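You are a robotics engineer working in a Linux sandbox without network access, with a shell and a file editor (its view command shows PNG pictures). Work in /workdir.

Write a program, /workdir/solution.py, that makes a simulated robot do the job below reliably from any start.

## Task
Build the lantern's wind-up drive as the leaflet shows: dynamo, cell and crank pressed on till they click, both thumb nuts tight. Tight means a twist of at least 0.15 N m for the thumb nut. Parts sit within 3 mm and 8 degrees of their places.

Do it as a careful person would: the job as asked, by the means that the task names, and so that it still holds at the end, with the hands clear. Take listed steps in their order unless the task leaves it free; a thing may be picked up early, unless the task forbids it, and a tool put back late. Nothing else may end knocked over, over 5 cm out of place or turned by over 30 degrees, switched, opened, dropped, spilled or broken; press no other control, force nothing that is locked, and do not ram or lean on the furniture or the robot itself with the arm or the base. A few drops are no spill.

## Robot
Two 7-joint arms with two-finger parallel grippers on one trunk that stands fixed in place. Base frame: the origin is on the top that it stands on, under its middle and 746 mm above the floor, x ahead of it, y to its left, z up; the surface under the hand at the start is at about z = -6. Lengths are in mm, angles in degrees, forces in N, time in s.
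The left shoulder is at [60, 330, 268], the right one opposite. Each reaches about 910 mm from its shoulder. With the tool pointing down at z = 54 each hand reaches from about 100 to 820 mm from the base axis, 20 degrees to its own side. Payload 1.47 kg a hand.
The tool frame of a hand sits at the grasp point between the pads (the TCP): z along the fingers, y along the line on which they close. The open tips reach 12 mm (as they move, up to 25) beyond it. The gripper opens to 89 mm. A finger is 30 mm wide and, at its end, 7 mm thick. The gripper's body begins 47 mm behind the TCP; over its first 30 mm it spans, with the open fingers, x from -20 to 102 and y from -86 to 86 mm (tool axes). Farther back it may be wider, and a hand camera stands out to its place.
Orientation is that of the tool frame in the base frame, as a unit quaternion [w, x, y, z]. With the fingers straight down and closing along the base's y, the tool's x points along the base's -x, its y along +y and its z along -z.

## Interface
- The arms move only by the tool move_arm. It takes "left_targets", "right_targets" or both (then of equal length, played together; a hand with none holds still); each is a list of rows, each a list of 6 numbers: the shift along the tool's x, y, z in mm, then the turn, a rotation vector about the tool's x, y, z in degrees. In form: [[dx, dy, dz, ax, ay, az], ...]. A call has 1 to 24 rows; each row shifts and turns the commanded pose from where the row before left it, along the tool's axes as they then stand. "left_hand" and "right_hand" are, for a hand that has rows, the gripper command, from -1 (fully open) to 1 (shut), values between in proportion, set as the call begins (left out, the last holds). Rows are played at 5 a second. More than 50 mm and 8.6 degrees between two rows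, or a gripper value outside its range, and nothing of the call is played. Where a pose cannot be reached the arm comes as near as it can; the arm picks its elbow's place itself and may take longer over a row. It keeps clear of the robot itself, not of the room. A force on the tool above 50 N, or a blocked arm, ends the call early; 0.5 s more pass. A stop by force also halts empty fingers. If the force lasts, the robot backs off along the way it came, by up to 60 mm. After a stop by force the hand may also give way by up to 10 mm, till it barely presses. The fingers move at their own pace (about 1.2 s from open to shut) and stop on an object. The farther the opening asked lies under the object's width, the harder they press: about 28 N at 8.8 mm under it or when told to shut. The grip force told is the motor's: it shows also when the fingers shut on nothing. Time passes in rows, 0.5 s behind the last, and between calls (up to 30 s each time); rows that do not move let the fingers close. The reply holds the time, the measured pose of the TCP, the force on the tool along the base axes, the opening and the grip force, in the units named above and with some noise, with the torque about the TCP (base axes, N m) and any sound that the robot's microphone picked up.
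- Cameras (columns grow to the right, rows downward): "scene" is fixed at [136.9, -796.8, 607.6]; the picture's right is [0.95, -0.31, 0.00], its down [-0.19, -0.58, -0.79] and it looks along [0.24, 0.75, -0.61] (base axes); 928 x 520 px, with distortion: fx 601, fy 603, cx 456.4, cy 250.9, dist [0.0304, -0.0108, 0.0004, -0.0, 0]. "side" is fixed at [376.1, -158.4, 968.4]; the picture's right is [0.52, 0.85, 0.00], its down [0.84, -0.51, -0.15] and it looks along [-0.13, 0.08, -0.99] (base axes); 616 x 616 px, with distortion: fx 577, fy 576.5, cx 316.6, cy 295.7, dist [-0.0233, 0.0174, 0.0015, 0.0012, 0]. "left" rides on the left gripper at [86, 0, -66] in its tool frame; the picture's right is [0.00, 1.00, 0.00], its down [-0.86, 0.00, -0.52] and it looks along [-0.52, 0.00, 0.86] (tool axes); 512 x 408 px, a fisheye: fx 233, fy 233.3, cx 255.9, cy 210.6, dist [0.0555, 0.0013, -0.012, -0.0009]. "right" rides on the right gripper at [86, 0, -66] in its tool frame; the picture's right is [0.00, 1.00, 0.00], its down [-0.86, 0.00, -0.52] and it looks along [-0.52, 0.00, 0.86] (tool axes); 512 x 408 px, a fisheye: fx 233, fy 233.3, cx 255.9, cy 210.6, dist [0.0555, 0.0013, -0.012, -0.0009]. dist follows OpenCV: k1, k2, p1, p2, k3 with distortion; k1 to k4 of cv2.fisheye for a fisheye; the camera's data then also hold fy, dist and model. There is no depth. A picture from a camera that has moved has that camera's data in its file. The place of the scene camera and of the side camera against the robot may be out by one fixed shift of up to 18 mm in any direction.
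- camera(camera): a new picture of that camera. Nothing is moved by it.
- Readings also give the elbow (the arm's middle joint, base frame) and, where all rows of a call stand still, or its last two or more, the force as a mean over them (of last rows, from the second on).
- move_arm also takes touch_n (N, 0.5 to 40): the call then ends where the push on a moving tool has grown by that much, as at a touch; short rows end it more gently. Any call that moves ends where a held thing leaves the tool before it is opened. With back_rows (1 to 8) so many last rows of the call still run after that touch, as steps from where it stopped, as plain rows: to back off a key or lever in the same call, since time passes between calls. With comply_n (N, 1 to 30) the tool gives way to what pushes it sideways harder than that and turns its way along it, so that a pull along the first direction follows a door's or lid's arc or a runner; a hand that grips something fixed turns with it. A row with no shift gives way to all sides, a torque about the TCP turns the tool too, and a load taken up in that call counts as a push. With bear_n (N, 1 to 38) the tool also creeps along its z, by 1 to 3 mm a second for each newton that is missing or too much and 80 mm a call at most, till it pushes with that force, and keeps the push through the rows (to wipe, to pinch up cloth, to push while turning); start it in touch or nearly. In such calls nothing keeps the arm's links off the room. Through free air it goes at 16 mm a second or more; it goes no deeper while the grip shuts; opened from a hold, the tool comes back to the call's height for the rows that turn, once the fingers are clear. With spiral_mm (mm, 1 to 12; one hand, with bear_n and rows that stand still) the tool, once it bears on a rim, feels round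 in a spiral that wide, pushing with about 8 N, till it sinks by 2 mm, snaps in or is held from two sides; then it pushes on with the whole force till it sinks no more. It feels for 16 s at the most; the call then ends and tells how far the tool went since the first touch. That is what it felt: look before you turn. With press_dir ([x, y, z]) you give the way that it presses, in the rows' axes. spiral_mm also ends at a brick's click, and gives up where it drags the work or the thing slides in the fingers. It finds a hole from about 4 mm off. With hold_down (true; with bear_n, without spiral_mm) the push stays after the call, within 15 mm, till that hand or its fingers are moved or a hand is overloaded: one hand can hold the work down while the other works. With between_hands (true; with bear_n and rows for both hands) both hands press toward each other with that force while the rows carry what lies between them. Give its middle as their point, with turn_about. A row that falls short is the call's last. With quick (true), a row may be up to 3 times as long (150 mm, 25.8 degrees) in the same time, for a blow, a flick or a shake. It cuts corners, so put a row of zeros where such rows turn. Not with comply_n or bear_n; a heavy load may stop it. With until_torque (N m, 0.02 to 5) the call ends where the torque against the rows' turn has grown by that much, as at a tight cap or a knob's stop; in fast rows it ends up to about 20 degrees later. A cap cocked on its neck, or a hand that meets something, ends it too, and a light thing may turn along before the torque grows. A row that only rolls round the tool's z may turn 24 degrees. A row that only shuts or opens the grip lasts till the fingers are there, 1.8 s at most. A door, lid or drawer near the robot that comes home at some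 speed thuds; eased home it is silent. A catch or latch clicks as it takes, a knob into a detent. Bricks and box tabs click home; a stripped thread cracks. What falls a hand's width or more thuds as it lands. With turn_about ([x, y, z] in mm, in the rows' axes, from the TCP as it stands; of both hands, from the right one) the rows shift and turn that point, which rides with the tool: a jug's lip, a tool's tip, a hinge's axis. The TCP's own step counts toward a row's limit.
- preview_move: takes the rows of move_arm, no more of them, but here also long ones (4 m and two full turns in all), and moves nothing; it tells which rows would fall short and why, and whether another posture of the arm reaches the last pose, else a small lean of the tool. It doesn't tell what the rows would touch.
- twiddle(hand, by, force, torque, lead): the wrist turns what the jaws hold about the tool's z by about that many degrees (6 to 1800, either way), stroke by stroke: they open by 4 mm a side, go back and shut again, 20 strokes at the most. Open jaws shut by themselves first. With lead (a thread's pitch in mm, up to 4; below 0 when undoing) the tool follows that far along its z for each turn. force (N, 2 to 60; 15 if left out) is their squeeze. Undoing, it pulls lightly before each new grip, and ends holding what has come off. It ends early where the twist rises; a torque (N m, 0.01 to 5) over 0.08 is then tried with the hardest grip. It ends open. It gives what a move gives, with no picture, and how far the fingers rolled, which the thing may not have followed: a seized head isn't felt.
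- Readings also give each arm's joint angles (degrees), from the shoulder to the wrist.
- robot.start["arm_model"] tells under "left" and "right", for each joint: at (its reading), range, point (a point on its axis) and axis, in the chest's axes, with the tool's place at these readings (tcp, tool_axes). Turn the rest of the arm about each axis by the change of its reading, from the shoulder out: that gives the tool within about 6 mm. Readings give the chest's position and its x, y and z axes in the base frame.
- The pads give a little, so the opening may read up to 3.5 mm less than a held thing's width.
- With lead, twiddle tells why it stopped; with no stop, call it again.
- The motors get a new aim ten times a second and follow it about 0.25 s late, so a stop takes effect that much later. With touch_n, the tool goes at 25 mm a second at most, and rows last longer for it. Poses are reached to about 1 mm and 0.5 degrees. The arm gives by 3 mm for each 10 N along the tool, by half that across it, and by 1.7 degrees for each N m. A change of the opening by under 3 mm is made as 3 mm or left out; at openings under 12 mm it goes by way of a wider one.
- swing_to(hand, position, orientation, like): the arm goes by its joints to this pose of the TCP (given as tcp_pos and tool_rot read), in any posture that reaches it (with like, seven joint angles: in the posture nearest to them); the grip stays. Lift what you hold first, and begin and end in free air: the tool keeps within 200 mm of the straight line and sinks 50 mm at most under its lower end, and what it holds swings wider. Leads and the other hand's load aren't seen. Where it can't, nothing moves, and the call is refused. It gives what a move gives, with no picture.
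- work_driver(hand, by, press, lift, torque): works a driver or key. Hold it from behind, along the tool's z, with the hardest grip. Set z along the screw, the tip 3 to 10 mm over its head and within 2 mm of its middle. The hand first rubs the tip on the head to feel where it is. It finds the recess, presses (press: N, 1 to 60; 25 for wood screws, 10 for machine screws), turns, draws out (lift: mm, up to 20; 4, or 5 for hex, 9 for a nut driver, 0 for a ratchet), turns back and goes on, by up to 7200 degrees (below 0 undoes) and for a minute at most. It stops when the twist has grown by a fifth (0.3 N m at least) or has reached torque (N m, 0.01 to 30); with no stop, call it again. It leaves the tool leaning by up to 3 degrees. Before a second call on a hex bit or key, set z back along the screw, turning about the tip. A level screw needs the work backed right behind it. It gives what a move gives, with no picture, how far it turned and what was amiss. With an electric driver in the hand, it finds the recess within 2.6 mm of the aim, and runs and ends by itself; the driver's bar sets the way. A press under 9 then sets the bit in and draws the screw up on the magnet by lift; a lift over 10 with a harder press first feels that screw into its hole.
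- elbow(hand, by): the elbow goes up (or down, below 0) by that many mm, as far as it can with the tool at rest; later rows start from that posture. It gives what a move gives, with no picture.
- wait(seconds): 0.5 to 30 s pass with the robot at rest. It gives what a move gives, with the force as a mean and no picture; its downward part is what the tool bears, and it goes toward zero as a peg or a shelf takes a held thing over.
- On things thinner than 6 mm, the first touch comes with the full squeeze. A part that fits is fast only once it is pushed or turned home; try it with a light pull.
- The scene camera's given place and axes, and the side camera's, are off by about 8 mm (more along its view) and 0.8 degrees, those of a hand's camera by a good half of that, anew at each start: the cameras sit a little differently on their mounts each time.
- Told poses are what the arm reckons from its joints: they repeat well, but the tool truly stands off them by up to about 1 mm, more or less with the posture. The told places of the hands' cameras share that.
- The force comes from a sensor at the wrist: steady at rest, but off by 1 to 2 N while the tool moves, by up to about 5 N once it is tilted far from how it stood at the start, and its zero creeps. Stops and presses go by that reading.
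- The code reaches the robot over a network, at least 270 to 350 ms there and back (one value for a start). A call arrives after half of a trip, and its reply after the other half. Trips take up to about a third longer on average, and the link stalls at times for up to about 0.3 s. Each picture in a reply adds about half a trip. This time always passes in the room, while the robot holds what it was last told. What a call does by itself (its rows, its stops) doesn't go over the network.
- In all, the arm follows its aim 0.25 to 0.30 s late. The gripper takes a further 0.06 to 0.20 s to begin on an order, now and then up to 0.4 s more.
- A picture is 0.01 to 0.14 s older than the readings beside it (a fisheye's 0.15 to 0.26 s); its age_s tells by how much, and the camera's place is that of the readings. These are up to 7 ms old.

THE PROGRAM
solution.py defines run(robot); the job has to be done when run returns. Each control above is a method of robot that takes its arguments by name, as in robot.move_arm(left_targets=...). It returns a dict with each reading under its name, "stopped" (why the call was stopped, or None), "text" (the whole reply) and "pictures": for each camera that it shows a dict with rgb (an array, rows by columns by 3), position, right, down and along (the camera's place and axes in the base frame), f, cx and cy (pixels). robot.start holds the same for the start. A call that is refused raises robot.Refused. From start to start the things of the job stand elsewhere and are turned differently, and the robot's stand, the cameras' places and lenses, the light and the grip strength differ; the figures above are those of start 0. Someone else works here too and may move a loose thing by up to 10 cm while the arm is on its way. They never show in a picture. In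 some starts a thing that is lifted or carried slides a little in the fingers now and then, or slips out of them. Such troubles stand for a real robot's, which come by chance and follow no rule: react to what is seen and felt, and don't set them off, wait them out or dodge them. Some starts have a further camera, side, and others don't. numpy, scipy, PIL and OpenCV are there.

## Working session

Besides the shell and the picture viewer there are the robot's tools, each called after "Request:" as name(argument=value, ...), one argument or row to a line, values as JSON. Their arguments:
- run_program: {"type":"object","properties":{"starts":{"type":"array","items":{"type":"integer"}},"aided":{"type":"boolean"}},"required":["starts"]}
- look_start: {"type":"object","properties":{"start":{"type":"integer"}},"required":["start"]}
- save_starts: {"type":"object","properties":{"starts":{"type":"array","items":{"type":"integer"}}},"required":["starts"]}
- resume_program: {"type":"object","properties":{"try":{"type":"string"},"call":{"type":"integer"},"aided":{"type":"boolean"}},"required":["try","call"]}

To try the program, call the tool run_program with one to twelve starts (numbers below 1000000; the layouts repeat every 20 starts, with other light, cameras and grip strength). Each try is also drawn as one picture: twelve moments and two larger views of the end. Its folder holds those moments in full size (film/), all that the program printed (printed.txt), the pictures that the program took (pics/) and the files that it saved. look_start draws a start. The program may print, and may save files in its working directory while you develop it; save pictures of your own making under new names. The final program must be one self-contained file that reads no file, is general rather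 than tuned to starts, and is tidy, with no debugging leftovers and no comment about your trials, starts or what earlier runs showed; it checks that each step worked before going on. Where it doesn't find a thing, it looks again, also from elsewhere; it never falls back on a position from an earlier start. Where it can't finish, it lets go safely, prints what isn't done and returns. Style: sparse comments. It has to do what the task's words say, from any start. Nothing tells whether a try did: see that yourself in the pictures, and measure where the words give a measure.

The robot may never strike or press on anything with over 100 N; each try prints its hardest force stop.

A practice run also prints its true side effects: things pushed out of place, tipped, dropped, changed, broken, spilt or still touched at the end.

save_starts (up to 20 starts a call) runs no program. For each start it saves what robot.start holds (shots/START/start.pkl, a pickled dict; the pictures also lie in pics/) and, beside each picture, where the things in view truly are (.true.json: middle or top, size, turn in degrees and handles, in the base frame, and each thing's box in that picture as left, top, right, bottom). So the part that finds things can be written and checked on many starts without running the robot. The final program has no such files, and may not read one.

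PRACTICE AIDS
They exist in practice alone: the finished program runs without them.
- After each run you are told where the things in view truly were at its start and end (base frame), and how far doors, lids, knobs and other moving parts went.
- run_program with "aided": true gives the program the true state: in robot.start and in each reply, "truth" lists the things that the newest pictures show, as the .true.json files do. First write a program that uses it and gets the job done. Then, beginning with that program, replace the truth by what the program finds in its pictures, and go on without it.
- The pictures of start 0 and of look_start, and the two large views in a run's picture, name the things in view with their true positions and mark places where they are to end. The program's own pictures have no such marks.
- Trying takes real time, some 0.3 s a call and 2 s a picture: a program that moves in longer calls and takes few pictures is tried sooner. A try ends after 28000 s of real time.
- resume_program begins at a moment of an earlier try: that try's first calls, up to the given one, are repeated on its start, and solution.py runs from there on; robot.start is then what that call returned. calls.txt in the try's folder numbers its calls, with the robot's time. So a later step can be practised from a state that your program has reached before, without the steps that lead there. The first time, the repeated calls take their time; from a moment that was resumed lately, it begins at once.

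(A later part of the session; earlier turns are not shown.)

```bash
cd /workdir && ls && wc -l src/*.py && cat mk.sh && cat dbg.py && cat drop.py
```

```text
ba.py
base.py
bench.py
cases.py
dbg.py
dev.py
drop.py
dry.py
ed.py
exp1.py
exp2.py
exp3.py
exp4.py
exp5.py
fitdims.py
idset.py
idtest.py
ins.py
lg.sh
mc.py
mcrod.py
mk.sh
nt.sh
pics
plantest.py
rodset.py
rodtest.py
runs
seg.sh
shots
show.py
solution.py
src
src_v1
src_v2
src_v3
src_v3b
src_v4
src_v5a
start0
steel.py
t1.py
tb.sh
tr.py
truth.py
vis.py
   229 src/a_geom.py
    88 src/b_kit.py
   197 src/c_arm.py
   247 src/d_plan.py
   240 src/e_see.py
   265 src/f_find.py
   305 src/g_scene.py
   221 src/h_grasp.py
   392 src/i_job.py
  2184 total
cd /workdir; cat src/[a-z]_*.py dbg.py > solution.py; python3 -m pyflakes solution.py 2>/dev/null; python3 -c "import solution"


import pickle, sys, time
CAP = 1400
class Spy:
    def __init__(s, robot, quiet=False):
        s.r = robot; s.start = robot.start; s.Refused = robot.Refused; s.n = 0; s.log = open('log.txt', 'w'); s.last = dict(robot.start)
    def __getattr__(s, name):
        def f(**a):
            s.n += 1
            if s.n == CAP: raise RuntimeError('call cap')
            try:
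                r = getattr(s.r, name)(**a)
            except s.r.Refused as e:
                print(s.n, name, 'REFUSED', e, {k: np.round(v, 1).tolist() for k, v in a.items() if k in ('position', 'like')}, file=s.log, flush=True); raise
            s.last.update(r)
            h = a.get('hand') or ('left' if 'left_targets' in a else 'right' if 'right_targets' in a else getattr(s, 'h', 'right') if 'h' in s.__dict__ else 'right')
            s.h = h
            opts = {k: (np.round(np.sum(v, 0), 1).tolist() if 'targets' in k else round(v, 2) if isinstance(v, float) else v) for k, v in a.items() if k not in ('position', 'like', 'orientation', 'hand', 'press_dir')}
            extra = [l for l in r['text'].split('\n') if not l.startswith(('left_', 'right_', 'chest', 'clock', 'left joints', 'right joints'))]
            st = f"t{r['clock']} p{r[h + '_tcp_pos']} F{r[h + '_ft_force']} M{r[h + '_wrist_torque']} o{r[h + '_opening']} g{r[h + '_finger_force']}" if h + '_tcp_pos' in r else ''
            if name == 'elbow' or name == 'move_arm' and ('reach' in r['text'] or len(a[h + '_targets']) > 8): st += f" q{np.round(r[h + '_joint angles']).astype(int).tolist()}"
            print(s.n, h[0], name, str(opts).replace("'", '').replace(' ', ''), st.replace(', ', ','), ' | '.join(extra).replace('the force on the tool changed by as much as was asked', 'TOUCH').split('; the commanded pose now lies')[0] + (' HEARD ' + str(r['heard']) if r.get('heard') else ''), file=s.log, flush=True)
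            return r
        return f
    def note(s, *a):
        def fmt(x):
            if isinstance(x, (float, np.floating)): return f'{x:.2f}'
            if isinstance(x, (list, tuple, np.ndarray)): return '[' + ','.join(map(fmt, x)) + ']'
            return str(x)
        print('##', f'@{s.n}', *map(fmt, a), file=s.log, flush=True)
    def keep(s, job, arm, pic):
        st = dict(n=s.n, hand=arm.name, pic=pic, tool=arm.pose, opening=arm.opening, fix=job.cameras[arm.name].fix, tint=job.cameras[arm.name].board_tint,
                  frame=job.frame, board=job.board, things=[(t.kind.name, t.pose, SEATS.index(t.seat) if t.seat else None) for t in job.things],
                  load=arm.load and (arm.load.thing.kind.name, arm.load.held), truth=s.last.get('truth'), by=sys._getframe(2).f_code.co_name + '_' + sys._getframe(3).f_code.co_name)
        pickle.dump(st, open(f'k{s.n:04d}.pkl', 'wb'))
    def close(s):
        print('calls', s.n, 'cpu', round(time.process_time()), 'clock', s.last['clock'])

_run = run
def run(robot):
    import traceback
    try: _run(robot)
    except Exception as e:
        open('log.txt', 'a').write('## CRASH ' + traceback.format_exc()); print('CRASH', repr(e))


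# dev only: lets go of steel parts on their way, to practise the recovery
SEATS[:] = [s for s in SEATS if s.kind is AXLE]
_reach, _left = Arm.reach, {AXLE: 2}
def reach(self, poses):
    if self.load and _left.get(self.load.thing.kind) and not hasattr(self.load.thing, 'found'):
        _left[self.load.thing.kind] -= 1
        rng = np.random.default_rng(int(abs(self.pose[0, 3]) * 100))
        far = np.cumsum([0] + [norm(a[:3, 3] - b[:3, 3]) for a, b in zip(poses, poses[1:])])
        self.follow(poses[:max(1, int(np.searchsorted(far, rng.uniform(0.15, 0.9) * far[-2])))])
        if self.load.thing.kind is AXLE: self.follow([self.aim @ turn([*rng.normal(size=2), 0], 10)])
        self.grip(self.opening + 14); self.grip(0)
    return _reach(self, poses)
Arm.reach = reach
_identify = Scene.identify
def identify(self, views):
    n = len(self.things); _identify(self, views)
    for t in self.things[n:]: t.found = True
Scene.identify = identify
CAP = 650
```

```bash
cd /workdir && cat src/a_geom.py src/b_kit.py src/c_arm.py
```

```text
import contextlib
import functools
import itertools
import re

import cv2
import numpy as np
from scipy import ndimage
from scipy.optimize import linprog
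from scipy.spatial import cKDTree
from scipy.spatial.transform import Rotation as Rot

X, Y, Z = np.eye(3)
HANDS = ("left", "right")


# ---------------------------------------------------------------- geometry

def unit(v):
    v = np.asarray(v, float)
    return v / (np.linalg.norm(v, axis=-1, keepdims=True) + 1e-12)


def norm(v):
    return np.linalg.norm(v, axis=-1)


def wrap(deg):
    return (deg + 180.0) % 360.0 - 180.0


def ramp(v, low, high):
    return np.clip((v - low) / (high - low), 0, 1)


def shift(*v):
    T = np.eye(4)
    T[:3, 3] = v[0] if len(v) == 1 else v
    return T


def spin(vec):
    T = np.eye(4)
    T[:3, :3] = cv2.Rodrigues(np.radians(np.asarray(vec, float)))[0]
    return T


def turn(axis, deg):
    return spin(unit(axis) * deg)


def inv(T):
    out = np.eye(4)
    out[:3, :3] = T[:3, :3].T
    out[:3, 3] = -T[:3, 3] @ T[:3, :3]
    return out


def apply(T, P):
    return np.asarray(P, float) @ T[:3, :3].T + T[:3, 3]


def about(point, T):
    return shift(point) @ T @ shift(-np.asarray(point))


def placed(T, point):
    out = T.copy()
    out[:3, 3] = point
    return out


def rotvec(T):
    return Rot.from_matrix(T[:3, :3]).as_rotvec(degrees=True)


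def heading(v):
    return float(np.degrees(np.arctan2(v[1], v[0])))


def angle(a, b):
    return float(np.degrees(np.arccos(np.clip(unit(a) @ unit(b), -1, 1))))


def align(a, b):
    axis = np.cross(a, b)
    if norm(axis) < 1e-9:
        axis = np.cross(a, [0.6, 0.8, 0.1])
    return turn(axis, angle(a, b))


def blend(A, B, s):
    return placed(A @ spin(s * rotvec(inv(A) @ B)), A[:3, 3] * (1 - s) + B[:3, 3] * s)


def directions(n):
    z, a = np.linspace(1, -1, n), np.arange(n) * np.pi * (3 - np.sqrt(5))
    return np.stack([np.sqrt(1 - z * z) * np.cos(a), np.sqrt(1 - z * z) * np.sin(a), z], 1)


class Shape:
    """Upright cylinders (x, y, r, z0, z1), boxes (x0, x1, y0, y1, z0, z1) and drawn circles (x, y, r, z)."""

    def __init__(self, cyls=(), boxes=(), circles=()):
        self.cyls = np.array(cyls, float).reshape(-1, 5)
        self.boxes = np.array([np.ravel(box) for box in boxes], float).reshape(-1, 3, 2)
        self.circles = np.array(circles, float).reshape(-1, 4)

    def plus(self, other, x, y, z):
        return Shape([*self.cyls, *other.cyls + [x, y, 0, z, z]], [*self.boxes, *other.boxes + [[x], [y], [z]]],
                     [*self.circles, *other.circles + [x, y, 0, z]])

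    def distances(self, P):
        """Signed distances of the points, a row for each piece."""
        P = np.reshape(P, (-1, 1, 3)).T.copy()
        x, y, r, z0, z1 = self.cyls.T[..., None]
        low, high = self.boxes.T.copy()[..., None]
        beyond = np.array([np.hypot(P[0] - x, P[1] - y) - r, np.maximum(z0 - P[2], P[2] - z1)]), np.maximum(low - P, P - high)
        return np.vstack([np.sqrt((np.maximum(d, 0) ** 2).sum(0)) + np.minimum(d.max(0), 0) for d in beyond])

    def distance(self, P):
        return self.distances(P).min(0).reshape(P.shape[:-1])

    def hits(self, eye, rays, grow=0.0):
        """Ray parameter of the first hit; inf for a miss."""
        d = np.where(np.abs(rays) < 1e-9, 1e-9, rays)[:, None, :]
        near, far = [], []
        if len(self.cyls):
            x, y, r, z0, z1 = self.cyls.T
            ox, oy = eye[0] - x, eye[1] - y
            a = d[..., 0] ** 2 + d[..., 1] ** 2
            b = d[..., 0] * ox + d[..., 1] * oy
            disc = b * b - a * (ox * ox + oy * oy - (r + grow) ** 2)
            root = np.sqrt(np.maximum(disc, 0))
            t0, t1 = (z0 - grow - eye[2]) / d[..., 2], (z1 + grow - eye[2]) / d[..., 2]
            near.append(np.maximum((-b - root) / a, np.minimum(t0, t1)))
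            far.append(np.where(disc > 0, np.minimum((root - b) / a, np.maximum(t0, t1)), -1))
        if len(self.boxes):
            t0, t1 = (self.boxes[:, :, 0] - grow - eye) / d, (self.boxes[:, :, 1] + grow - eye) / d
            near.append(np.minimum(t0, t1).max(-1))
            far.append(np.maximum(t0, t1).min(-1))
        near, far = np.hstack(near), np.hstack(far)
        return np.where((far > near) & (far > 0), near, np.inf).min(1)

    def edges(self, eye, step):
        """Points and tangents of the edges and outlines seen from eye."""
        pts, tan = [], []

        def line(a, b):
            n = max(2, int(norm(b - a) / step))
            pts.append(a + (b - a) * ((np.arange(n) + 0.5) / n)[:, None])
            tan.append(np.tile(unit(b - a), (n, 1)))

        rims = [(x, y, r, z) for x, y, r, z0, z1 in self.cyls for z in (z0, z1)]
        for x, y, r, z in rims + list(self.circles):
            a = np.linspace(0, 2 * np.pi, max(10, int(2 * np.pi * r / step)), endpoint=False)
            pts.append(np.stack([x + r * np.cos(a), y + r * np.sin(a), z + 0 * a], 1))
            tan.append(np.stack([-np.sin(a), np.cos(a), 0 * a], 1))
        for x, y, r, z0, z1 in self.cyls:
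            far = np.hypot(eye[0] - x, eye[1] - y)
            for side in (-1, 1) if far > 1.5 * r else ():
                a = np.arctan2(eye[1] - y, eye[0] - x) + side * np.arccos(r / far)
                foot = np.array([x + r * np.cos(a), y + r * np.sin(a), z0])
                line(foot, foot + Z * (z1 - z0))
        for box in self.boxes:
            corners = np.array(list(itertools.product(*box)))
            for i, bit in itertools.product(range(8), (1, 2, 4)):
                if not i & bit:
                    line(corners[i], corners[i | bit])
        pts, tan = np.vstack(pts), np.vstack(tan)
        seen = self.hits(eye, pts - eye, -0.05) > 1
        return pts[seen], tan[seen]

    def surface(self, step):
        def span(a, b):
            return np.linspace(a, b, max(2, int(np.ceil((b - a) / step)) + 1))

        def ring(r):
            a = np.linspace(0, 2 * np.pi, max(10, int(2 * np.pi * r / step)) if r else 1, endpoint=False)
            return np.stack([r * np.cos(a), r * np.sin(a), 0 * a], 1)

        pts = []
        for x, y, r, z0, z1 in self.cyls:
            pts += [ring(r) + [x, y, z] for z in span(z0, z1)]
            pts += [ring(inner) + [x, y, z] for inner in span(0, r)[:-1] for z in (z0, z1)]
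        for box, axis, side in itertools.product(self.boxes, range(3), (0, 1)):
            grid = [box[i, side:side + 1] if i == axis else span(*box[i]) for i in range(3)]
            pts.append(np.stack(np.meshgrid(*grid), -1).reshape(-1, 3))
        pts = np.vstack(pts)
        return pts[self.distance(pts) > -0.1]


# ---------------------------------------------------------------- pictures

def sample(img, uv):
    flat = np.ascontiguousarray(uv, np.float32).reshape(-1, 2)
    rows = np.pad(flat, ((0, -len(flat) % 256 + 256), (0, 0))).reshape(-1, 256, 2)
    out = cv2.remap(img, rows, None, cv2.INTER_LINEAR)
    return out.reshape((-1,) + img.shape[2:])[:len(flat)].reshape(uv.shape[:-1] + img.shape[2:])


class Lens:
    def __init__(self, pic):
        self.f = np.array([pic["f"], pic["fy"]])
        self.c = np.array([pic["cx"], pic["cy"]])
        self.k = np.array(pic["dist"])
        self.size = pic["rgb"].shape[:2]

    def bend(self, t):
        t2, k = t * t, self.k
        return 1 + t2 * (k[0] + t2 * (k[1] + t2 * (k[2] + t2 * k[3])))

    def project(self, P):
        r = np.hypot(P[..., 0], P[..., 1]) + 1e-9
        t = np.minimum(np.arctan2(r, P[..., 2]), 1.5)
        return P[..., :2] * (t * self.bend(t) / r)[..., None] * self.f + self.c

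    def rays(self, uv):
        xy = (np.asarray(uv, float) - self.c) / self.f
        t = r = np.clip(norm(xy), 1e-9, 1.4)
        for _ in range(6):
            t = r / self.bend(t)
        return np.concatenate([unit(xy) * np.sin(t)[..., None], np.cos(t)[..., None]], -1)


def told_pose(pic):
    T = shift(pic["position"])
    T[:3, :3] = Rot.from_matrix(np.stack([pic["right"], pic["down"], pic["along"]], 1)).as_matrix()
    return T


# ---------------------------------------------------------------- the kit
# Frame axes: x along the gear train towards the crank, y towards the leaflet, z up from the board.

FLOOR, POST_TOP, STUD_TOP, POST_X = 6.0, 61.5, 76.0, 90.0
BOSSES = ((-22.5, 29.0), (10.0, 39.0), (42.5, 49.0))
FRAME = Shape(
    [(s * POST_X, 0, 8, FLOOR, POST_TOP) for s in (-1, 1)]
    + [(s * POST_X, 0, 3, POST_TOP, STUD_TOP) for s in (-1, 1)]
    + [(x, 0, 5.6, FLOOR, top) for x, top in BOSSES]
    + [(-55, 0, 17.2, FLOOR, 12), (-60, -34, 12, FLOOR, 16)],
    [(-106, 106, -50, 50, 0, FLOOR), (-106, 106, -50, -48, 0, 8.5), (-106, 106, 48, 50, 0, 8.5)],
    [(x, 0, 3.2, top) for x, top in BOSSES] + [(-55, 0, 14.8, 12), (-60, -34, 9.6, 16)])
FRAME_BASE, FRAME_LABEL = Shape(boxes=FRAME.boxes), Shape(boxes=[(8, 82, -42, -30, 0, 13)])
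BUSHES = [(x, -140.0) for x in (-125, -170, -215)]
HOLDERS = Shape([(x, y, 10, 0, 20) for x, y in BUSHES], [(x - 4, x + 4, -165, -115, 0, 12) for x in (-45, 95)],
                [(x, y, 4, 20) for x, y in BUSHES])
GROUND = Shape(boxes=[(-260, 260, -200, 330, -200, 0), (-3000, 3000, -3000, 3000, -600, -9), *HOLDERS.boxes])
LEAFLET, LEAFLET_MARGIN = Shape(boxes=[(-212, 212, 0, 8, 0, 303)]), Shape(boxes=[(-220, 220, -9, 8, -5, 310)])
LEAFLET_PLACE = shift(0, 132, 0) @ turn(X, -28)


class Kind:
    """A sort of part. The hold is its width, the height of the finger tips on it, and that of a slanted grip."""

    def __init__(self, name, shape, paints, hold, rough=0.0):
        self.name, self.shape, self.paints, self.rough = name, shape, paints, rough
        self.width, self.tips, self.waist = hold
        self.colour = max(paints, key=lambda paint: paint != "steel")
        self.points = shape.surface(3.0)
        self.height = self.points[:, 2].max()
        self.crown = self.points[norm(self.points[:, :2]) < 4, 2].max()
        self.middle = np.round(self.points.min(0) + self.points.max(0)) / 2
        self.radius = norm(self.points - self.middle).max()
        self.round = not len(shape.boxes)
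        self.area = np.mean([len(P) * area for P, _, area in map(self.faces, 400 * directions(12))])
        self.attitudes = [align(Z, way) for way in directions(140)] if self.round else [
            turn(Z, yaw) @ turn(Y, pitch) @ turn(X, roll)
            for yaw, pitch, roll in itertools.product(range(0, 360, 18), (-16, 0, 16), range(0, 360, 30))]

    def faces(self, eye):
        """Evenly spaced points as seen from eye, the piece each lies on, and the area each stands for."""
        steps = np.linspace(-self.radius, self.radius, 17)
        grid = np.stack(np.meshgrid(steps, steps, [0.0]), -1).reshape(-1, 3)
        rays = apply(align(Z, self.middle - eye), grid) + self.middle - eye
        far = self.shape.hits(eye, rays)
        P = eye + rays[np.isfinite(far)] * far[np.isfinite(far), None]
        return P, self.shape.distances(P).argmin(0), (steps[1] - steps[0]) ** 2


WHEEL = (0, 0, 25, 0, 8)
GEAR = Shape([WHEEL, (0, 0, 7.6, 8, 19)], circles=[(0, 0, 3, 0), (0, 0, 3, 19)])
YELLOW = Kind("yellow gear", GEAR, ("yellow",) * 2, (49, 1.8, 4), 0.9)
BLUE = Kind("blue gear", GEAR, ("blue",) * 2, (49, 1.8, 4), 0.9)
WHITE = Kind("white gear", Shape([WHEEL, (0, 0, 5.5, 8, 30), (0, 0, 4, 30, 38)]), ("white",) * 3, (49, 1.8, 4), 0.9)
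DYNAMO = Kind("dynamo", Shape([(0, 0, 13.8, 0, 20), (0, 0, 8, 23.5, 32)]), ("steel", "brass"), (28, 11, 16))
CELL = Kind("cell", Shape([(0, 0, 9, 0, 33.6), (0, 0, 7, 33.6, 34)]), ("green", "steel"), (18, 21, 26))
NUT = Kind("thumb nut", Shape([(0, 0, 12, 0, 10.6)], circles=[(0, 0, 3.3, 0), (0, 0, 3.3, 10.6)]), ("brass",),
           (23.5, 2.5, 8))
CRANK = Kind("crank", Shape([(0, 0, 10, 0, 15.5), (36, 0, 7, 6, 27.5)], [(8, 39.5, -6, 6, 0, 6)], [(0, 0, 4, 0)]),
             ("black",) * 3, (20, 3, 13))
AXLE = Kind("axle", Shape([(0, 0, 3, 0, 65.6)]), ("steel",), (6, 46, 48))
PLATE_HOLES = ((-POST_X, 3.5), (BOSSES[0][0], 3.5), (BOSSES[1][0], 3.5), (BOSSES[2][0], 6.5), (POST_X, 3.5))
PLATE = Kind("top plate", Shape(boxes=[(-102.3, 102.3, -15, 15, 0, 5)],
                                circles=[(x, 0, r, z) for x, r in PLATE_HOLES for z in (0, 5)]), ("steel",), (30, -1, 2.5))
COVERED_FRAME = FRAME.plus(PLATE.shape, 0, 0, POST_TOP)
STOCK = [(AXLE, (x, y, 0)) for x, y in BUSHES] + [(PLATE, (25, -140, 12))]
STOCKED_HOLDERS = functools.reduce(lambda whole, item: whole.plus(item[0].shape, *item[1]), STOCK, HOLDERS)


class Seat:
    """Where a part belongs on the frame, and the height at which it starts to slide on."""

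    def __init__(self, kind, place, entry, clicks=False):
        self.kind, self.pose, self.depth, self.clicks = kind, shift(*place), entry - place[2], clicks


AXLE_TOP, SHAFT_TOP, PLATE_TOP = FLOOR + 66, BOSSES[2][1] + 38, POST_TOP + 5
SEATS = [
    Seat(DYNAMO, (-55, 0, FLOOR), 12, clicks=True),
    Seat(CELL, (-60, -34, FLOOR), 16, clicks=True),
    *(Seat(AXLE, (x, 0, FLOOR), top) for x, top in BOSSES),
    *(Seat(kind, (x, 0, top), AXLE_TOP) for kind, (x, top) in zip((YELLOW, BLUE, WHITE), BOSSES)),
    Seat(PLATE, (0, 0, POST_TOP), STUD_TOP),
    *(Seat(NUT, (x, 0, PLATE_TOP), STUD_TOP) for x in (-POST_X, POST_X)),
    Seat(CRANK, (BOSSES[2][0], 0, SHAFT_TOP - 6), SHAFT_TOP, clicks=True),
]


# ---------------------------------------------------------------- arms

DOWN = turn(Y, 180)
FULL_OPEN = 88.8
STILL = [0.0] * 6
WRIST = (0, 0, -247)


class Trouble(Exception):
    weight = 1


class NoWay(Trouble):
    """A move was found impossible before it began."""


class Unseen(Trouble):
    """A thing does not show clearly where it should be."""


class Lost(Unseen):
    """A part does not show anywhere."""
    weight = 3


class Stuck(Trouble):
    """Many moves have brought a part no nearer to its place."""
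    weight = 6


def tip_reach(opening):
    """How far the finger tips stand beyond the TCP."""
    return np.sqrt(55.0 ** 2 - (opening / 2 - 9) ** 2) - 29.9


class Chain:
    def __init__(self, model, chest):
        self.at = np.array(model["at"])
        self.low, self.high = np.array(model["range"]).T
        self.points = apply(chest, model["point"])
        self.axes = unit(model["axis"]) @ chest[:3, :3].T
        tool = shift(model["tcp"])
        tool[:3, :3] = Rot.from_matrix(np.transpose(model["tool_axes"])).as_matrix()
        self.tool = chest @ tool

    def forward(self, q):
        turns = Rot.from_rotvec(self.axes * np.radians(q - self.at)[:, None]).as_matrix()
        T, points, axes = np.eye(4), np.zeros((7, 3)), np.zeros((7, 3))
        for i in range(7):
            points[i], axes[i] = T[:3, :3] @ self.points[i] + T[:3, 3], T[:3, :3] @ self.axes[i]
            T[:3, :3] = T[:3, :3] @ turns[i]
            T[:3, 3] = points[i] - T[:3, :3] @ self.points[i]
        return T @ self.tool, points, axes

    def solve(self, T, seed):
        """Joint angles for T that keep the seed's upper-arm roll, or None."""
        q = np.array(seed, float)
        for _ in range(25):
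            now, points, axes = self.forward(q)
            err = np.r_[(T[:3, 3] - now[:3, 3]) / 300, np.radians(rotvec(T @ inv(now)))]
            if np.abs(err).max() < 2e-4:
                return q
            J = np.hstack([np.cross(axes, now[:3, 3] - points) / 300, axes]).T
            J[:, 2] = 0
            dq = np.degrees(J.T @ np.linalg.solve(J @ J.T + 1e-3 * np.eye(6), err))
            q += dq * min(1, 35 / np.abs(dq[:6]).max())
        return None

    def margin(self, q):
        return np.minimum(q - self.low, self.high - q)

    def posture(self, T):
        """Joint angles for T with the elbow up, or None."""
        way = heading(apply(T, WRIST) - self.points[0]) * np.sign(self.axes[0, 2])
        q = np.array([way, 0, 0, 125, 0, 60, 0], float)
        q[6] = heading((inv(self.forward(q)[0]) @ T)[:3, 0]) * np.sign(self.axes[6] @ self.tool[:3, 2])
        q = self.solve(T, q)
        return None if q is None else np.where([1, 0, 0, 0, 1, 0, 1], wrap(q), q)


def thinned(start, poses, mm, degrees):
    """Leave out the poses that lie on the way between two near ones."""
    kept = [start]
    for T, after in zip(poses, poses[1:]):
        a, b = inv(kept[-1]) @ T, inv(kept[-1]) @ after
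        detour = norm(a[:3, 3]) + norm(b[:3, 3] - a[:3, 3]) - norm(b[:3, 3])
        if detour > mm / 60 or norm(b[:3, 3]) > mm or norm(rotvec(b)) > degrees:
            kept.append(T)
    return kept[1:] + poses[-1:]


def rows_between(A, B, step):
    way, twist = B[:3, 3] - A[:3, 3], rotvec(inv(A) @ B)
    n = int(np.ceil(max(norm(way) / step, norm(twist) / 8) - 1e-4))
    return [np.r_[way @ (A @ spin(twist * i / n))[:3, :3], twist] / n for i in range(n)]


class Arm:
    def __init__(self, robot, name, readings, sounds):
        self.robot, self.name, self.readings, self.sounds = robot, name, readings, sounds
        chest = shift(readings["chest position"])
        chest[:3, :3] = np.transpose(readings["chest axes"])
        self.chain = Chain(readings["arm_model"][name], chest)
        self.shoulder = self.chain.points[0]
        self.aim = self.pose
        self.load = None

    def read(self, key):
        return np.array(self.readings[f"{self.name}_{key}"], float)

    @property
    def pose(self):
        T = shift(self.read("tcp_pos"))
        T[:3, :3] = Rot.from_quat(np.roll(self.read("tool_rot"), -1)).as_matrix()
        return T

    @property
    def joints(self):
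        """The elbow-up posture for the present pose; the arm may hold its elbow a little aside from that."""
        told, q = self.read("joint angles"), self.chain.posture(self.pose)
        return told if q is None else np.r_[q[:6], told[6] + wrap(q[6] - told[6])]

    @property
    def opening(self):
        return float(self.read("opening"))

    def call(self, control, **args):
        try:
            reply = getattr(self.robot, control)(**args)
        except self.robot.Refused as why:
            raise Trouble(f"{control} was refused: {why}")
        self.readings.update(reply)
        for line in re.findall("^heard:(.*)", reply["text"], re.M):
            self.sounds += re.findall("[a-z]+", line)
        if self.load and self.opening < 0.6 * self.load.width:
            raise Trouble(f"the {self.load.thing.kind.name} slipped out")
        return reply

    def play(self, rows, opening=None, control="move_arm", **options):
        options[self.name + "_targets"] = [[float(v) for v in row] for row in rows]
        if opening is not None:
            options[self.name + "_hand"] = float(np.clip(1 - 2 * opening / FULL_OPEN, -1, 1))
        return self.call(control, **options)

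    def grip(self, opening):
        self.play([STILL], opening)

    def rest(self):
        self.call("wait", seconds=0.5)

    def raise_elbow(self):
        if self.read("elbow")[2] < self.chain.forward(self.joints)[1][3, 2] - 30:
            self.call("elbow", hand=self.name, by=200)

    def is_at(self, T, mm=3.0):
        return norm(self.pose[:3, 3] - T[:3, 3]) < mm and norm(rotvec(inv(self.pose) @ T)) < 2

    def can_follow(self, poses):
        poses = [self.aim] + thinned(self.aim, poses, 90, 25)
        steps = [inv(A) @ B for A, B in zip(poses, poses[1:25])]
        return "short" not in self.play([np.r_[T[:3, 3], rotvec(T)] for T in steps], control="preview_move")["text"]

    def follow(self, poses, step=35.0, **options):
        """Play rows through the poses. Returns why it stopped, or None."""
        poses, stopped = [self.aim] + thinned(self.aim, poses, step, 8), None
        rows = [row for A, B in zip(poses, poses[1:]) for row in rows_between(A, B, step)]
        for batch in np.array_split(rows, -(-len(rows) // 24)) if rows else ():
            stopped = self.play(batch, **options)["stopped"]
            if stopped or "out of reach" in self.readings["text"]:
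                break
        self.aim = poses[-1].copy() if self.is_at(poses[-1], 2.0) and not stopped else self.pose
        return stopped

    def reach(self, poses):
        stopped = self.follow(poses)
        if not stopped and not self.is_at(poses[-1], 2.0) and self.is_at(poses[-1], 15.0):
            stopped = self.follow(poses[-1:])
        if stopped or not self.is_at(poses[-1]):
            raise Trouble(stopped or f"the {self.name} arm fell short")

    def steer(self, T, step=5.0, **options):
        """Go by the measured pose, which takes up what the joints lag."""
        self.aim = self.pose
        return self.follow([T], step, **options)

    def rise(self, mm, step=12.0, **options):
        return self.follow([shift(0, 0, mm) @ self.aim], step, **options)

    def push(self, force):
        """Bear straight down for a moment, then ease off; returns the force that was felt."""
        self.play([STILL] * 6, bear_n=force, press_dir=(-self.pose[2, :3]).tolist())
        self.aim, felt = self.pose, self.read("ft_force")
        self.rise(0.4 * max(felt[2], 0))
        self.aim = self.pose
        return felt
```

```bash
cd /workdir && cat src/f_find.py
```

```text
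# ---------------------------------------------------------------- finding parts

class Patch:
    """Maps of a view around a point: edges in eight directions, then the paints of a kind."""

    def __init__(self, view, kind, centre, reach, slack):
        self.view, self.kind, self.centre = view, kind, centre
        self.ring = apply(align(Z, centre - view.eye), [turn(Z, a)[:3, 0] for a in np.arange(16) * 22.5]) * (kind.radius + 3)
        scale = view.scale(centre)
        half = int(1.25 * scale * (kind.radius + 1.8 * reach)) + 6
        self.corner, self.size = np.round(view.project(centre)) - half, 2 * half + 1
        uv = np.stack(np.meshgrid(np.arange(self.size), np.arange(self.size)), -1).astype(np.float32)
        maps = edge_maps(sample(view.img, uv + self.corner), slack * scale, kind.rough * scale)
        self.maps = np.array(maps + [view.paint(name, uv + self.corner) for name in kind.paints], np.float32).ravel()

    def index(self, uv):
        return np.round(uv).astype(int) @ [1, self.size]

    def scores(self, T, offsets, solids):
        """Edge and paint agreement of the kind at T, for each shift of T."""
        view, kind = self.view, self.kind
        moves = self.index(view.project(self.centre + offsets) - view.project(self.centre))

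        def total(layers, uv):
            at = self.index(uv - self.corner) + layers * self.size ** 2
            return self.maps.take(at[:, None] + moves, mode="clip").sum(0)

        _, uv, normals = view.outline(kind.shape, T, kind.radius / 8, solids)
        edges = (total(edge_layers(normals), uv) - 0.1 * len(uv)) / 60
        P, pieces, area = kind.faces(apply(inv(T), view.eye))
        shown = view.sees(apply(T, P), solids)
        inside = total(8 + pieces[shown], view.project(apply(T, P[shown]))) * area / kind.area
        ring = self.ring + apply(T, kind.middle)
        ring = ring[view.sees(ring, solids) & (kind.colour != "steel")]
        outside = (total(8 + kind.paints.index(kind.colour), view.project(ring)) + len(ring)) / 32
        return edges + 0.6 * (inside - outside)


def nudged(kind, T, x):
    return shift(x[:3]) @ about(apply(T, kind.middle), spin(x[3:6])) @ T


def fit_part(views, kind, T, solids, spread=(4, 4, 4, 15, 15, 15), reaches=(4, 3, 2, 1.5)):
    """Each view may stand a little off its told place."""
    def poses(x):
        pose = nudged(kind, T, x)
        return [shift(own) @ pose for own in x[6:].reshape(-1, 3)]

    spread = list(spread) + [0.1] * 3 * len(views)
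    return nudged(kind, T, fit_edges(views, kind.shape, poses, spread, reaches, solids, kind.rough))


def match_part(views, kind, centre, solids, space, reach=10.0):
    """The pose of the kind near the centre that suits all views best: (score, pose)."""
    def unsupported(T):
        low = space.room(apply(T, kind.points[::3]), 18).min()
        return 0.05 * max(-low - 3, 0) + 0.02 * np.clip(low - 8, 0, 10) + 0.15 * (T[2, 2] < -0.6)

    slack = max(2.0, reach / 6)
    axis = np.arange(-reach, reach + 0.1, slack)
    offsets = np.array([o for o in itertools.product(axis, repeat=3) if norm(o) < 1.2 * reach])
    patches = [Patch(view, kind, centre, reach, slack) for view in views]
    rough = []
    for R in kind.attitudes:
        T = shift(centre) @ R @ shift(-kind.middle)
        score = np.mean([patch.scores(T, offsets, solids) for patch in patches], 0)
        T = shift(offsets[score.argmax()]) @ T
        rough.append((score.max() - unsupported(T), T))
    patches = [Patch(view, kind, centre, reach, 0.8) for view in views]
    fits = [fit_part(views, kind, T, solids) for _, T in sorted(rough, key=lambda r: -r[0])[:8]]
    return max(((np.mean([patch.scores(T, np.zeros((1, 3)), solids) for patch in patches]) - unsupported(T), T)
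                for T in fits), key=lambda f: f[0])


def is_rod(kind, T):
    """Whether the part is an axle that lies."""
    return kind is AXLE and abs(T[2, 2]) < 0.84


def glint(views, centres, ways, solids):
    """For each lying axle, how clearly a steel-grey streak, by its light or its tint, runs along it and stops at its ends."""
    along, across = np.arange(-44, 45, 2.0), np.array([-5.5, -4, -2.5, 0, 2.5, 4, 5.5])
    P, inside = centres[:, None] + along[:, None] * ways[:, None], np.abs(along) < AXLE.height / 2
    streak = shown = 0
    for view in views:
        uv = view.project(P[:, :, None] + across[:, None] * unit(np.cross(ways, view.eye - centres))[:, None, None])
        red, blue = ndimage.gaussian_filter1d([view.colours(uv)[0], np.log(sample(view.img, uv)[..., 2] + 5)], 0.8, axis=2)
        light = blue[..., 3] - np.maximum(blue[..., :3].min(-1), blue[..., 4:].min(-1))
        tint = np.maximum(red[..., 3] - red[..., ::6].max(-1), (red[..., ::6].min(-1) - red[..., 3]) / 4)
        cues = np.tanh(np.maximum([(light - 0.03) / 0.2, (tint - 0.008) / 0.03], 0))
        seen, grey = view.sees(P + 3 * Z, solids), ramp(red[..., 3], 0.4, 0.15) * ramp(red[..., 3], 0, 0.03)
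        streak, shown = streak + seen * grey * (1 - (1 - 0.7 * cues).prod(0)), shown + seen
    on, *ends = (streak[:, part].sum(1) / (shown[:, part].sum(1) + 0.3 * part.sum())
                 for part in (inside, ~inside & (along < 0), ~inside & (along > 0)))
    return on - 0.5 * sum(ends)


def match_rod(views, T, solids, space):
    """The pose near T of a lying axle, with something under each of its halves: (score, pose)."""
    rng, halves = np.random.default_rng(0), np.outer([-1, 1], np.arange(0, 33, 4.0))[..., None]
    best = apply(T, [[0 * Z, AXLE.height * Z]])
    for spread in (8, 6, 4, 3, 2, 1.5, 1, 0.5):
        moves = rng.normal(0, 1, (250, 1, 3)) + rng.normal(0, [1, 1, 2], (250, 2, 3)) + rng.normal(0, 2, (250, 1, 1)) * T[:3, 2]
        tries = np.vstack([best, rng.choice(best, 250) + rng.uniform(0, 0.8 * spread, (250, 1, 1)) * moves])
        centres, ways = tries.mean(1), unit(tries[:, 1] - tries[:, 0])
        P = centres[:, None, None] + halves * ways[:, None, None]
        gaps = np.clip(space.room(P, 20), 2, space.height(P)).min(2) - AXLE.width / 2
        scores = glint(views, centres + Z, ways, solids) - 0.04 * np.abs(np.minimum(gaps, 2 + 0.2 * gaps)).sum(1)
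        best = tries[np.argsort(-scores)[:8]]
    return scores.max(), shift(best[0].mean(0)) @ align(Z, best[0, 1] - best[0, 0]) @ shift(-AXLE.middle)


def match_outline(views, kind, T, solids, space):
    """The pose near T of a bare steel part: (score, pose)."""
    def agreement(T, hiding=()):
        return mean_score(views, kind.shape, T, [*solids, *hiding])

    def best_fit(T, play, rest=lambda kind, T: T):
        guesses = T, *likely_slides(views, kind.shape, T, solids, 10, yaws=(0,) if kind is AXLE else np.linspace(-7, 7, 15))
        return max((rest(kind, fit_part(views, kind, guess, solids, (3, 3, play, play, play, 3))) for guess in guesses),
                   key=agreement)

    def redness(T):
        P = apply(T, kind.points[::5])
        return np.mean([(view.colours(view.project(P))[0] > 0.45) & view.sees(P, solids) for view in views])

    if is_rod(kind, T):
        return match_rod(views, T, solids, space)
    if kind is AXLE:
        T = best_fit(T, 1)
        return agreement(T) - 0.4 * redness(T), T
    # Shadows blur the height, so a pose on the ground is preferred.
    free, T = best_fit(T, 4), best_fit(space.settled(kind, T), 0.01, space.settled)
    if agreement(free) > agreement(T) + 0.15 and abs(space.room(apply(free, kind.points), 9).min()) < 3:
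        T = free
    T = max(T, T @ turn(Z, 180), key=agreement)
    # Edges that run on past the ends, or have red between them, are the frame's or the board's.
    beyond = max(agreement(T @ shift(way * X), [(kind.shape, T)]) for way in (25, -25))
    return agreement(T) - beyond - 0.6 * redness(T), T


def match_edge(views, kind, ends, solids, space):
    """The pose of a bar that has a long side on an edge: (score, pose)."""
    line, spare = shift(ends.mean(0)) @ align(Z, ends[1] - ends[0]), kind.radius - norm(ends[1] - ends[0]) / 2
    poses = [line @ turn(Z, roll) @ shift(0, kind.width / 2 - 1, slide) @ turn(Y, 90) @ shift(-kind.middle)
             for roll, slide in itertools.product(range(0, 360, 12), (0, -spare, spare))]
    best = max(poses, key=lambda T: mean_score(views, kind.shape, T, solids, 0.6))
    return match_outline(views, kind, best, solids, space)


def straight_edges(view, level, solids):
    """The ends of the straight edges that a view shows, thrown onto a level."""
    corner = np.array([*view.eye[:2] - 300, level])
    P = corner + np.stack(np.meshgrid(np.arange(600), np.arange(600), [0]), -1)[:, :, 0]
    found = cv2.createLineSegmentDetector().detect(sample(view.img, view.project(P)).mean(-1).astype(np.uint8))[0]
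    edges = corner + np.reshape([] if found is None else found, (-1, 2, 2)) @ [X, Y]
    return [ends for ends in edges if norm(ends[1] - ends[0]) > 25 and view.sees(np.linspace(*ends, 8), solids, 0.5).sum() > 4]


def distinct(options, count):
    """The best few of (merit, place, clue) that lie apart."""
    places = []
    for _, place, clue in sorted(options, key=lambda option: -option[0]):
        if len(places) < count and all(norm(place - other) > 8 for other in places):
            places.append(place)
            yield place, clue


def lying_axles(views, space, solids):
    """Poses along the straight edges of single views that have a glint beside them."""
    found = []
    for view in views:
        poses = np.reshape([shift(ends.mean(0) + aside * unit(np.cross(Z, ends[1] - ends[0])))
                            @ align(Z, ends[1] - ends[0]) @ shift(0, 0, end * (AXLE.height - norm(ends[1] - ends[0])) / 2)
                            for ends in straight_edges(view, space.board[2, 3] + 7, solids)
                            for aside, end in itertools.product((-2.5, -1, 1, 2.5), (-1, 1))], (-1, 4, 4))
        scores = glint([view], poses[:, :3, 3], poses[:, :3, 2], solids)
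        found += [(score, T[:3, 3], T @ shift(-AXLE.middle)) for score, T in zip(scores, poses) if score > 0.12]
    return distinct(found, 8)


def standing_axles(views, near, space):
    """Poses upright on the ground about a place, or cocked in a bush, at which all views show an axle's sides and top."""
    grid = np.stack(np.meshgrid(*[np.arange(-100, 100, 1.25)] * 2, [8]), -1).reshape(-1, 3)
    feet = grid + [*near[:2], space.board[2, 3]]
    feet = (feet - space.falls(feet)[:, None] * Z)[(space.room(feet + 50 * Z, 9) > 8) & (space.leaflet_gap(feet) > 3)]
    leans = unit(grid[norm(grid) < 28] + 52 * Z)
    cocked = [(mouth - way * 1.8 / max(norm(way[:2]), 0.09), way) for mouth in apply(space.board, HOLDERS.circles[:, [0, 1, 3]])
              if space.room(mouth + 20 * Z, 9) > 8 for way in leans]
    feet, ways = np.split(np.array([(foot, Z) for foot in feet] + cocked), 2, 1)
    tops, rim, scores = feet + AXLE.height * ways, np.array([3 * turn(Z, a)[:3, 0] for a in range(0, 360, 45)]), 1.0
    for view in views:
        P, side = feet + np.arange(24, 66, 4)[:, None] * ways, 3 * unit(np.cross(ways, view.eye - feet))
        sides, caps = view.project(np.stack([P - side, P + side])), view.project(tops + rim)
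        scores *= view.on_edge(sides, sides[1] - sides[0]).mean((0, 2)) * view.on_edge(caps, caps - view.project(tops)).mean(1)
    return distinct([(scores[i], (feet + tops)[i, 0] / 2, shift(feet[i, 0]) @ align(Z, ways[i, 0]))
                     for i in np.argsort(-scores)[:200]], 2)


def plate_edges(views, space, solids):
    """Straight edges on the ground or on things that two views agree on, those of the plate's length first."""
    sights = [(view.eye, *ends - view.eye) for view in views for ends in straight_edges(view, space.board[2, 3] + 12, solids)]
    eyes, rays = np.split(np.reshape(sights, (-1, 3, 3)), [1], 1)
    normals, found = unit(np.cross(rays[:, :1], rays[:, 1:])), []
    for eye, ray, normal in zip(eyes, rays, normals):
        with np.errstate(all="ignore"):
            mine = eye + ray * (((eyes - eye) * normals).sum(2) / (ray * normals).sum(2))[..., None]
            theirs = eyes + rays * (((eye - eyes) * normal).sum(2) / (rays * normal).sum(2))[..., None]
            doubts = np.minimum(norm(mine - theirs).sum(1), norm(mine - theirs[:, ::-1]).sum(1))
            doubts += np.abs(norm(mine[:, 1] - mine[:, 0]) - 2 * PLATE.radius)
        likely = (doubts < 1.4 * PLATE.radius) & (np.abs(normals[:, 0] @ normal[0]) < 0.98)
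        found += [(-doubt, ends.mean(0), ends) for doubt, ends in zip(doubts[likely], mine[likely])
                  if -5 < space.room(ends, 30).min() < 30]
    return distinct(found, 15)


def painted_places(views, kind, space, solids, decoys):
    """Places on the ground or on things where several views agree on the kind's paint, the clearest first."""
    cell, most = 4.0, {DYNAMO: 30, NUT: 20, CELL: 20}.get(kind, 13)
    grid = np.meshgrid(np.arange(-480, 481, cell), np.arange(-360, 250, cell), np.arange(0, 90, 9.0))
    grid = apply(space.board, np.stack(grid, -1))
    near = (space.room(grid, most) < most) & (space.leaflet_gap(grid) > -3)
    P = grid[near]
    votes = np.array([np.maximum(view.paint(kind.colour, view.project(P)), 0) for view in views])
    shown = np.tile(votes.max(0) > 0.05, (len(views), 1))
    for view, ok in zip(views, shown):
        feet = view.eye + (P[ok] - view.eye) * (space.board[2, 3] - view.eye[2]) / (P[ok] - view.eye)[:, 2:]
        ok[ok] = view.sees(P[ok], solids, 0.0) & view.sees(feet, decoys, 5.0)
    heat, blur = np.zeros(near.shape), (4.5 if kind.colour == "brass" else 0.33 * kind.radius) / cell
    heat[near] = (votes * shown).sum(0) / (shown.sum(0) + 1)
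    heat = ndimage.gaussian_filter(heat, (blur, blur, 0))
    heat -= ndimage.gaussian_filter(heat, (4 * blur, 4 * blur, 0))
    while heat.max() > 0.09:
        best = grid[np.unravel_index(heat.argmax(), heat.shape)]
        heat[norm((grid - best)[..., :2]) < kind.radius + 8] = 0
        yield best, best


def telling_views(views, point, solids, count=4):
    """A few near views that see the point from different sides."""
    ring = point + 10 * np.array([X, Y, -X, -Y, Z])
    left, chosen = [view for view in views if view.sees(ring, solids).sum() > 3], []
    while left and len(chosen) < count:
        chosen.append(max(left, key=lambda view: view.scale(point) * min(
            [35] + [angle(view.eye - point, other.eye - point) for other in chosen])))
        left.remove(chosen[-1])
    return chosen


def capped(views, T):
    """The cell's pose, turned end for end if its silver cap shows at the other end."""
    disc, wrong = np.array(list(itertools.product((-3, 0, 3), (-3, 0, 3), [0]))), 0
    for view, end in itertools.product(views, (0, 1)):
        P, side = apply(T, disc + end * CELL.height * Z), 2 * end - 1
        wrong += side * max(side * unit(view.eye - P[4]) @ T[:3, 2] - 0.15, 0) * view.paint("green", view.project(P)).mean()
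    return T @ about(CELL.middle, turn(X, 180)) if wrong > 0 else T


def fit_held(view, kind, held):
    """Where a part now sits between the pads, in tool axes. An axle that was taken lying is least sure lengthwise."""
    spread = (0.05, 0.2, 1.0) if is_rod(kind, held) else (0.3, 0.3, 0.03)
    return held @ shift(fit_edges([view], kind.shape, lambda x: [view.tool @ held @ shift(x)], spread, (3, 2, 1.5, 1.5), (),
                                  kind.rough, 1.0))
```

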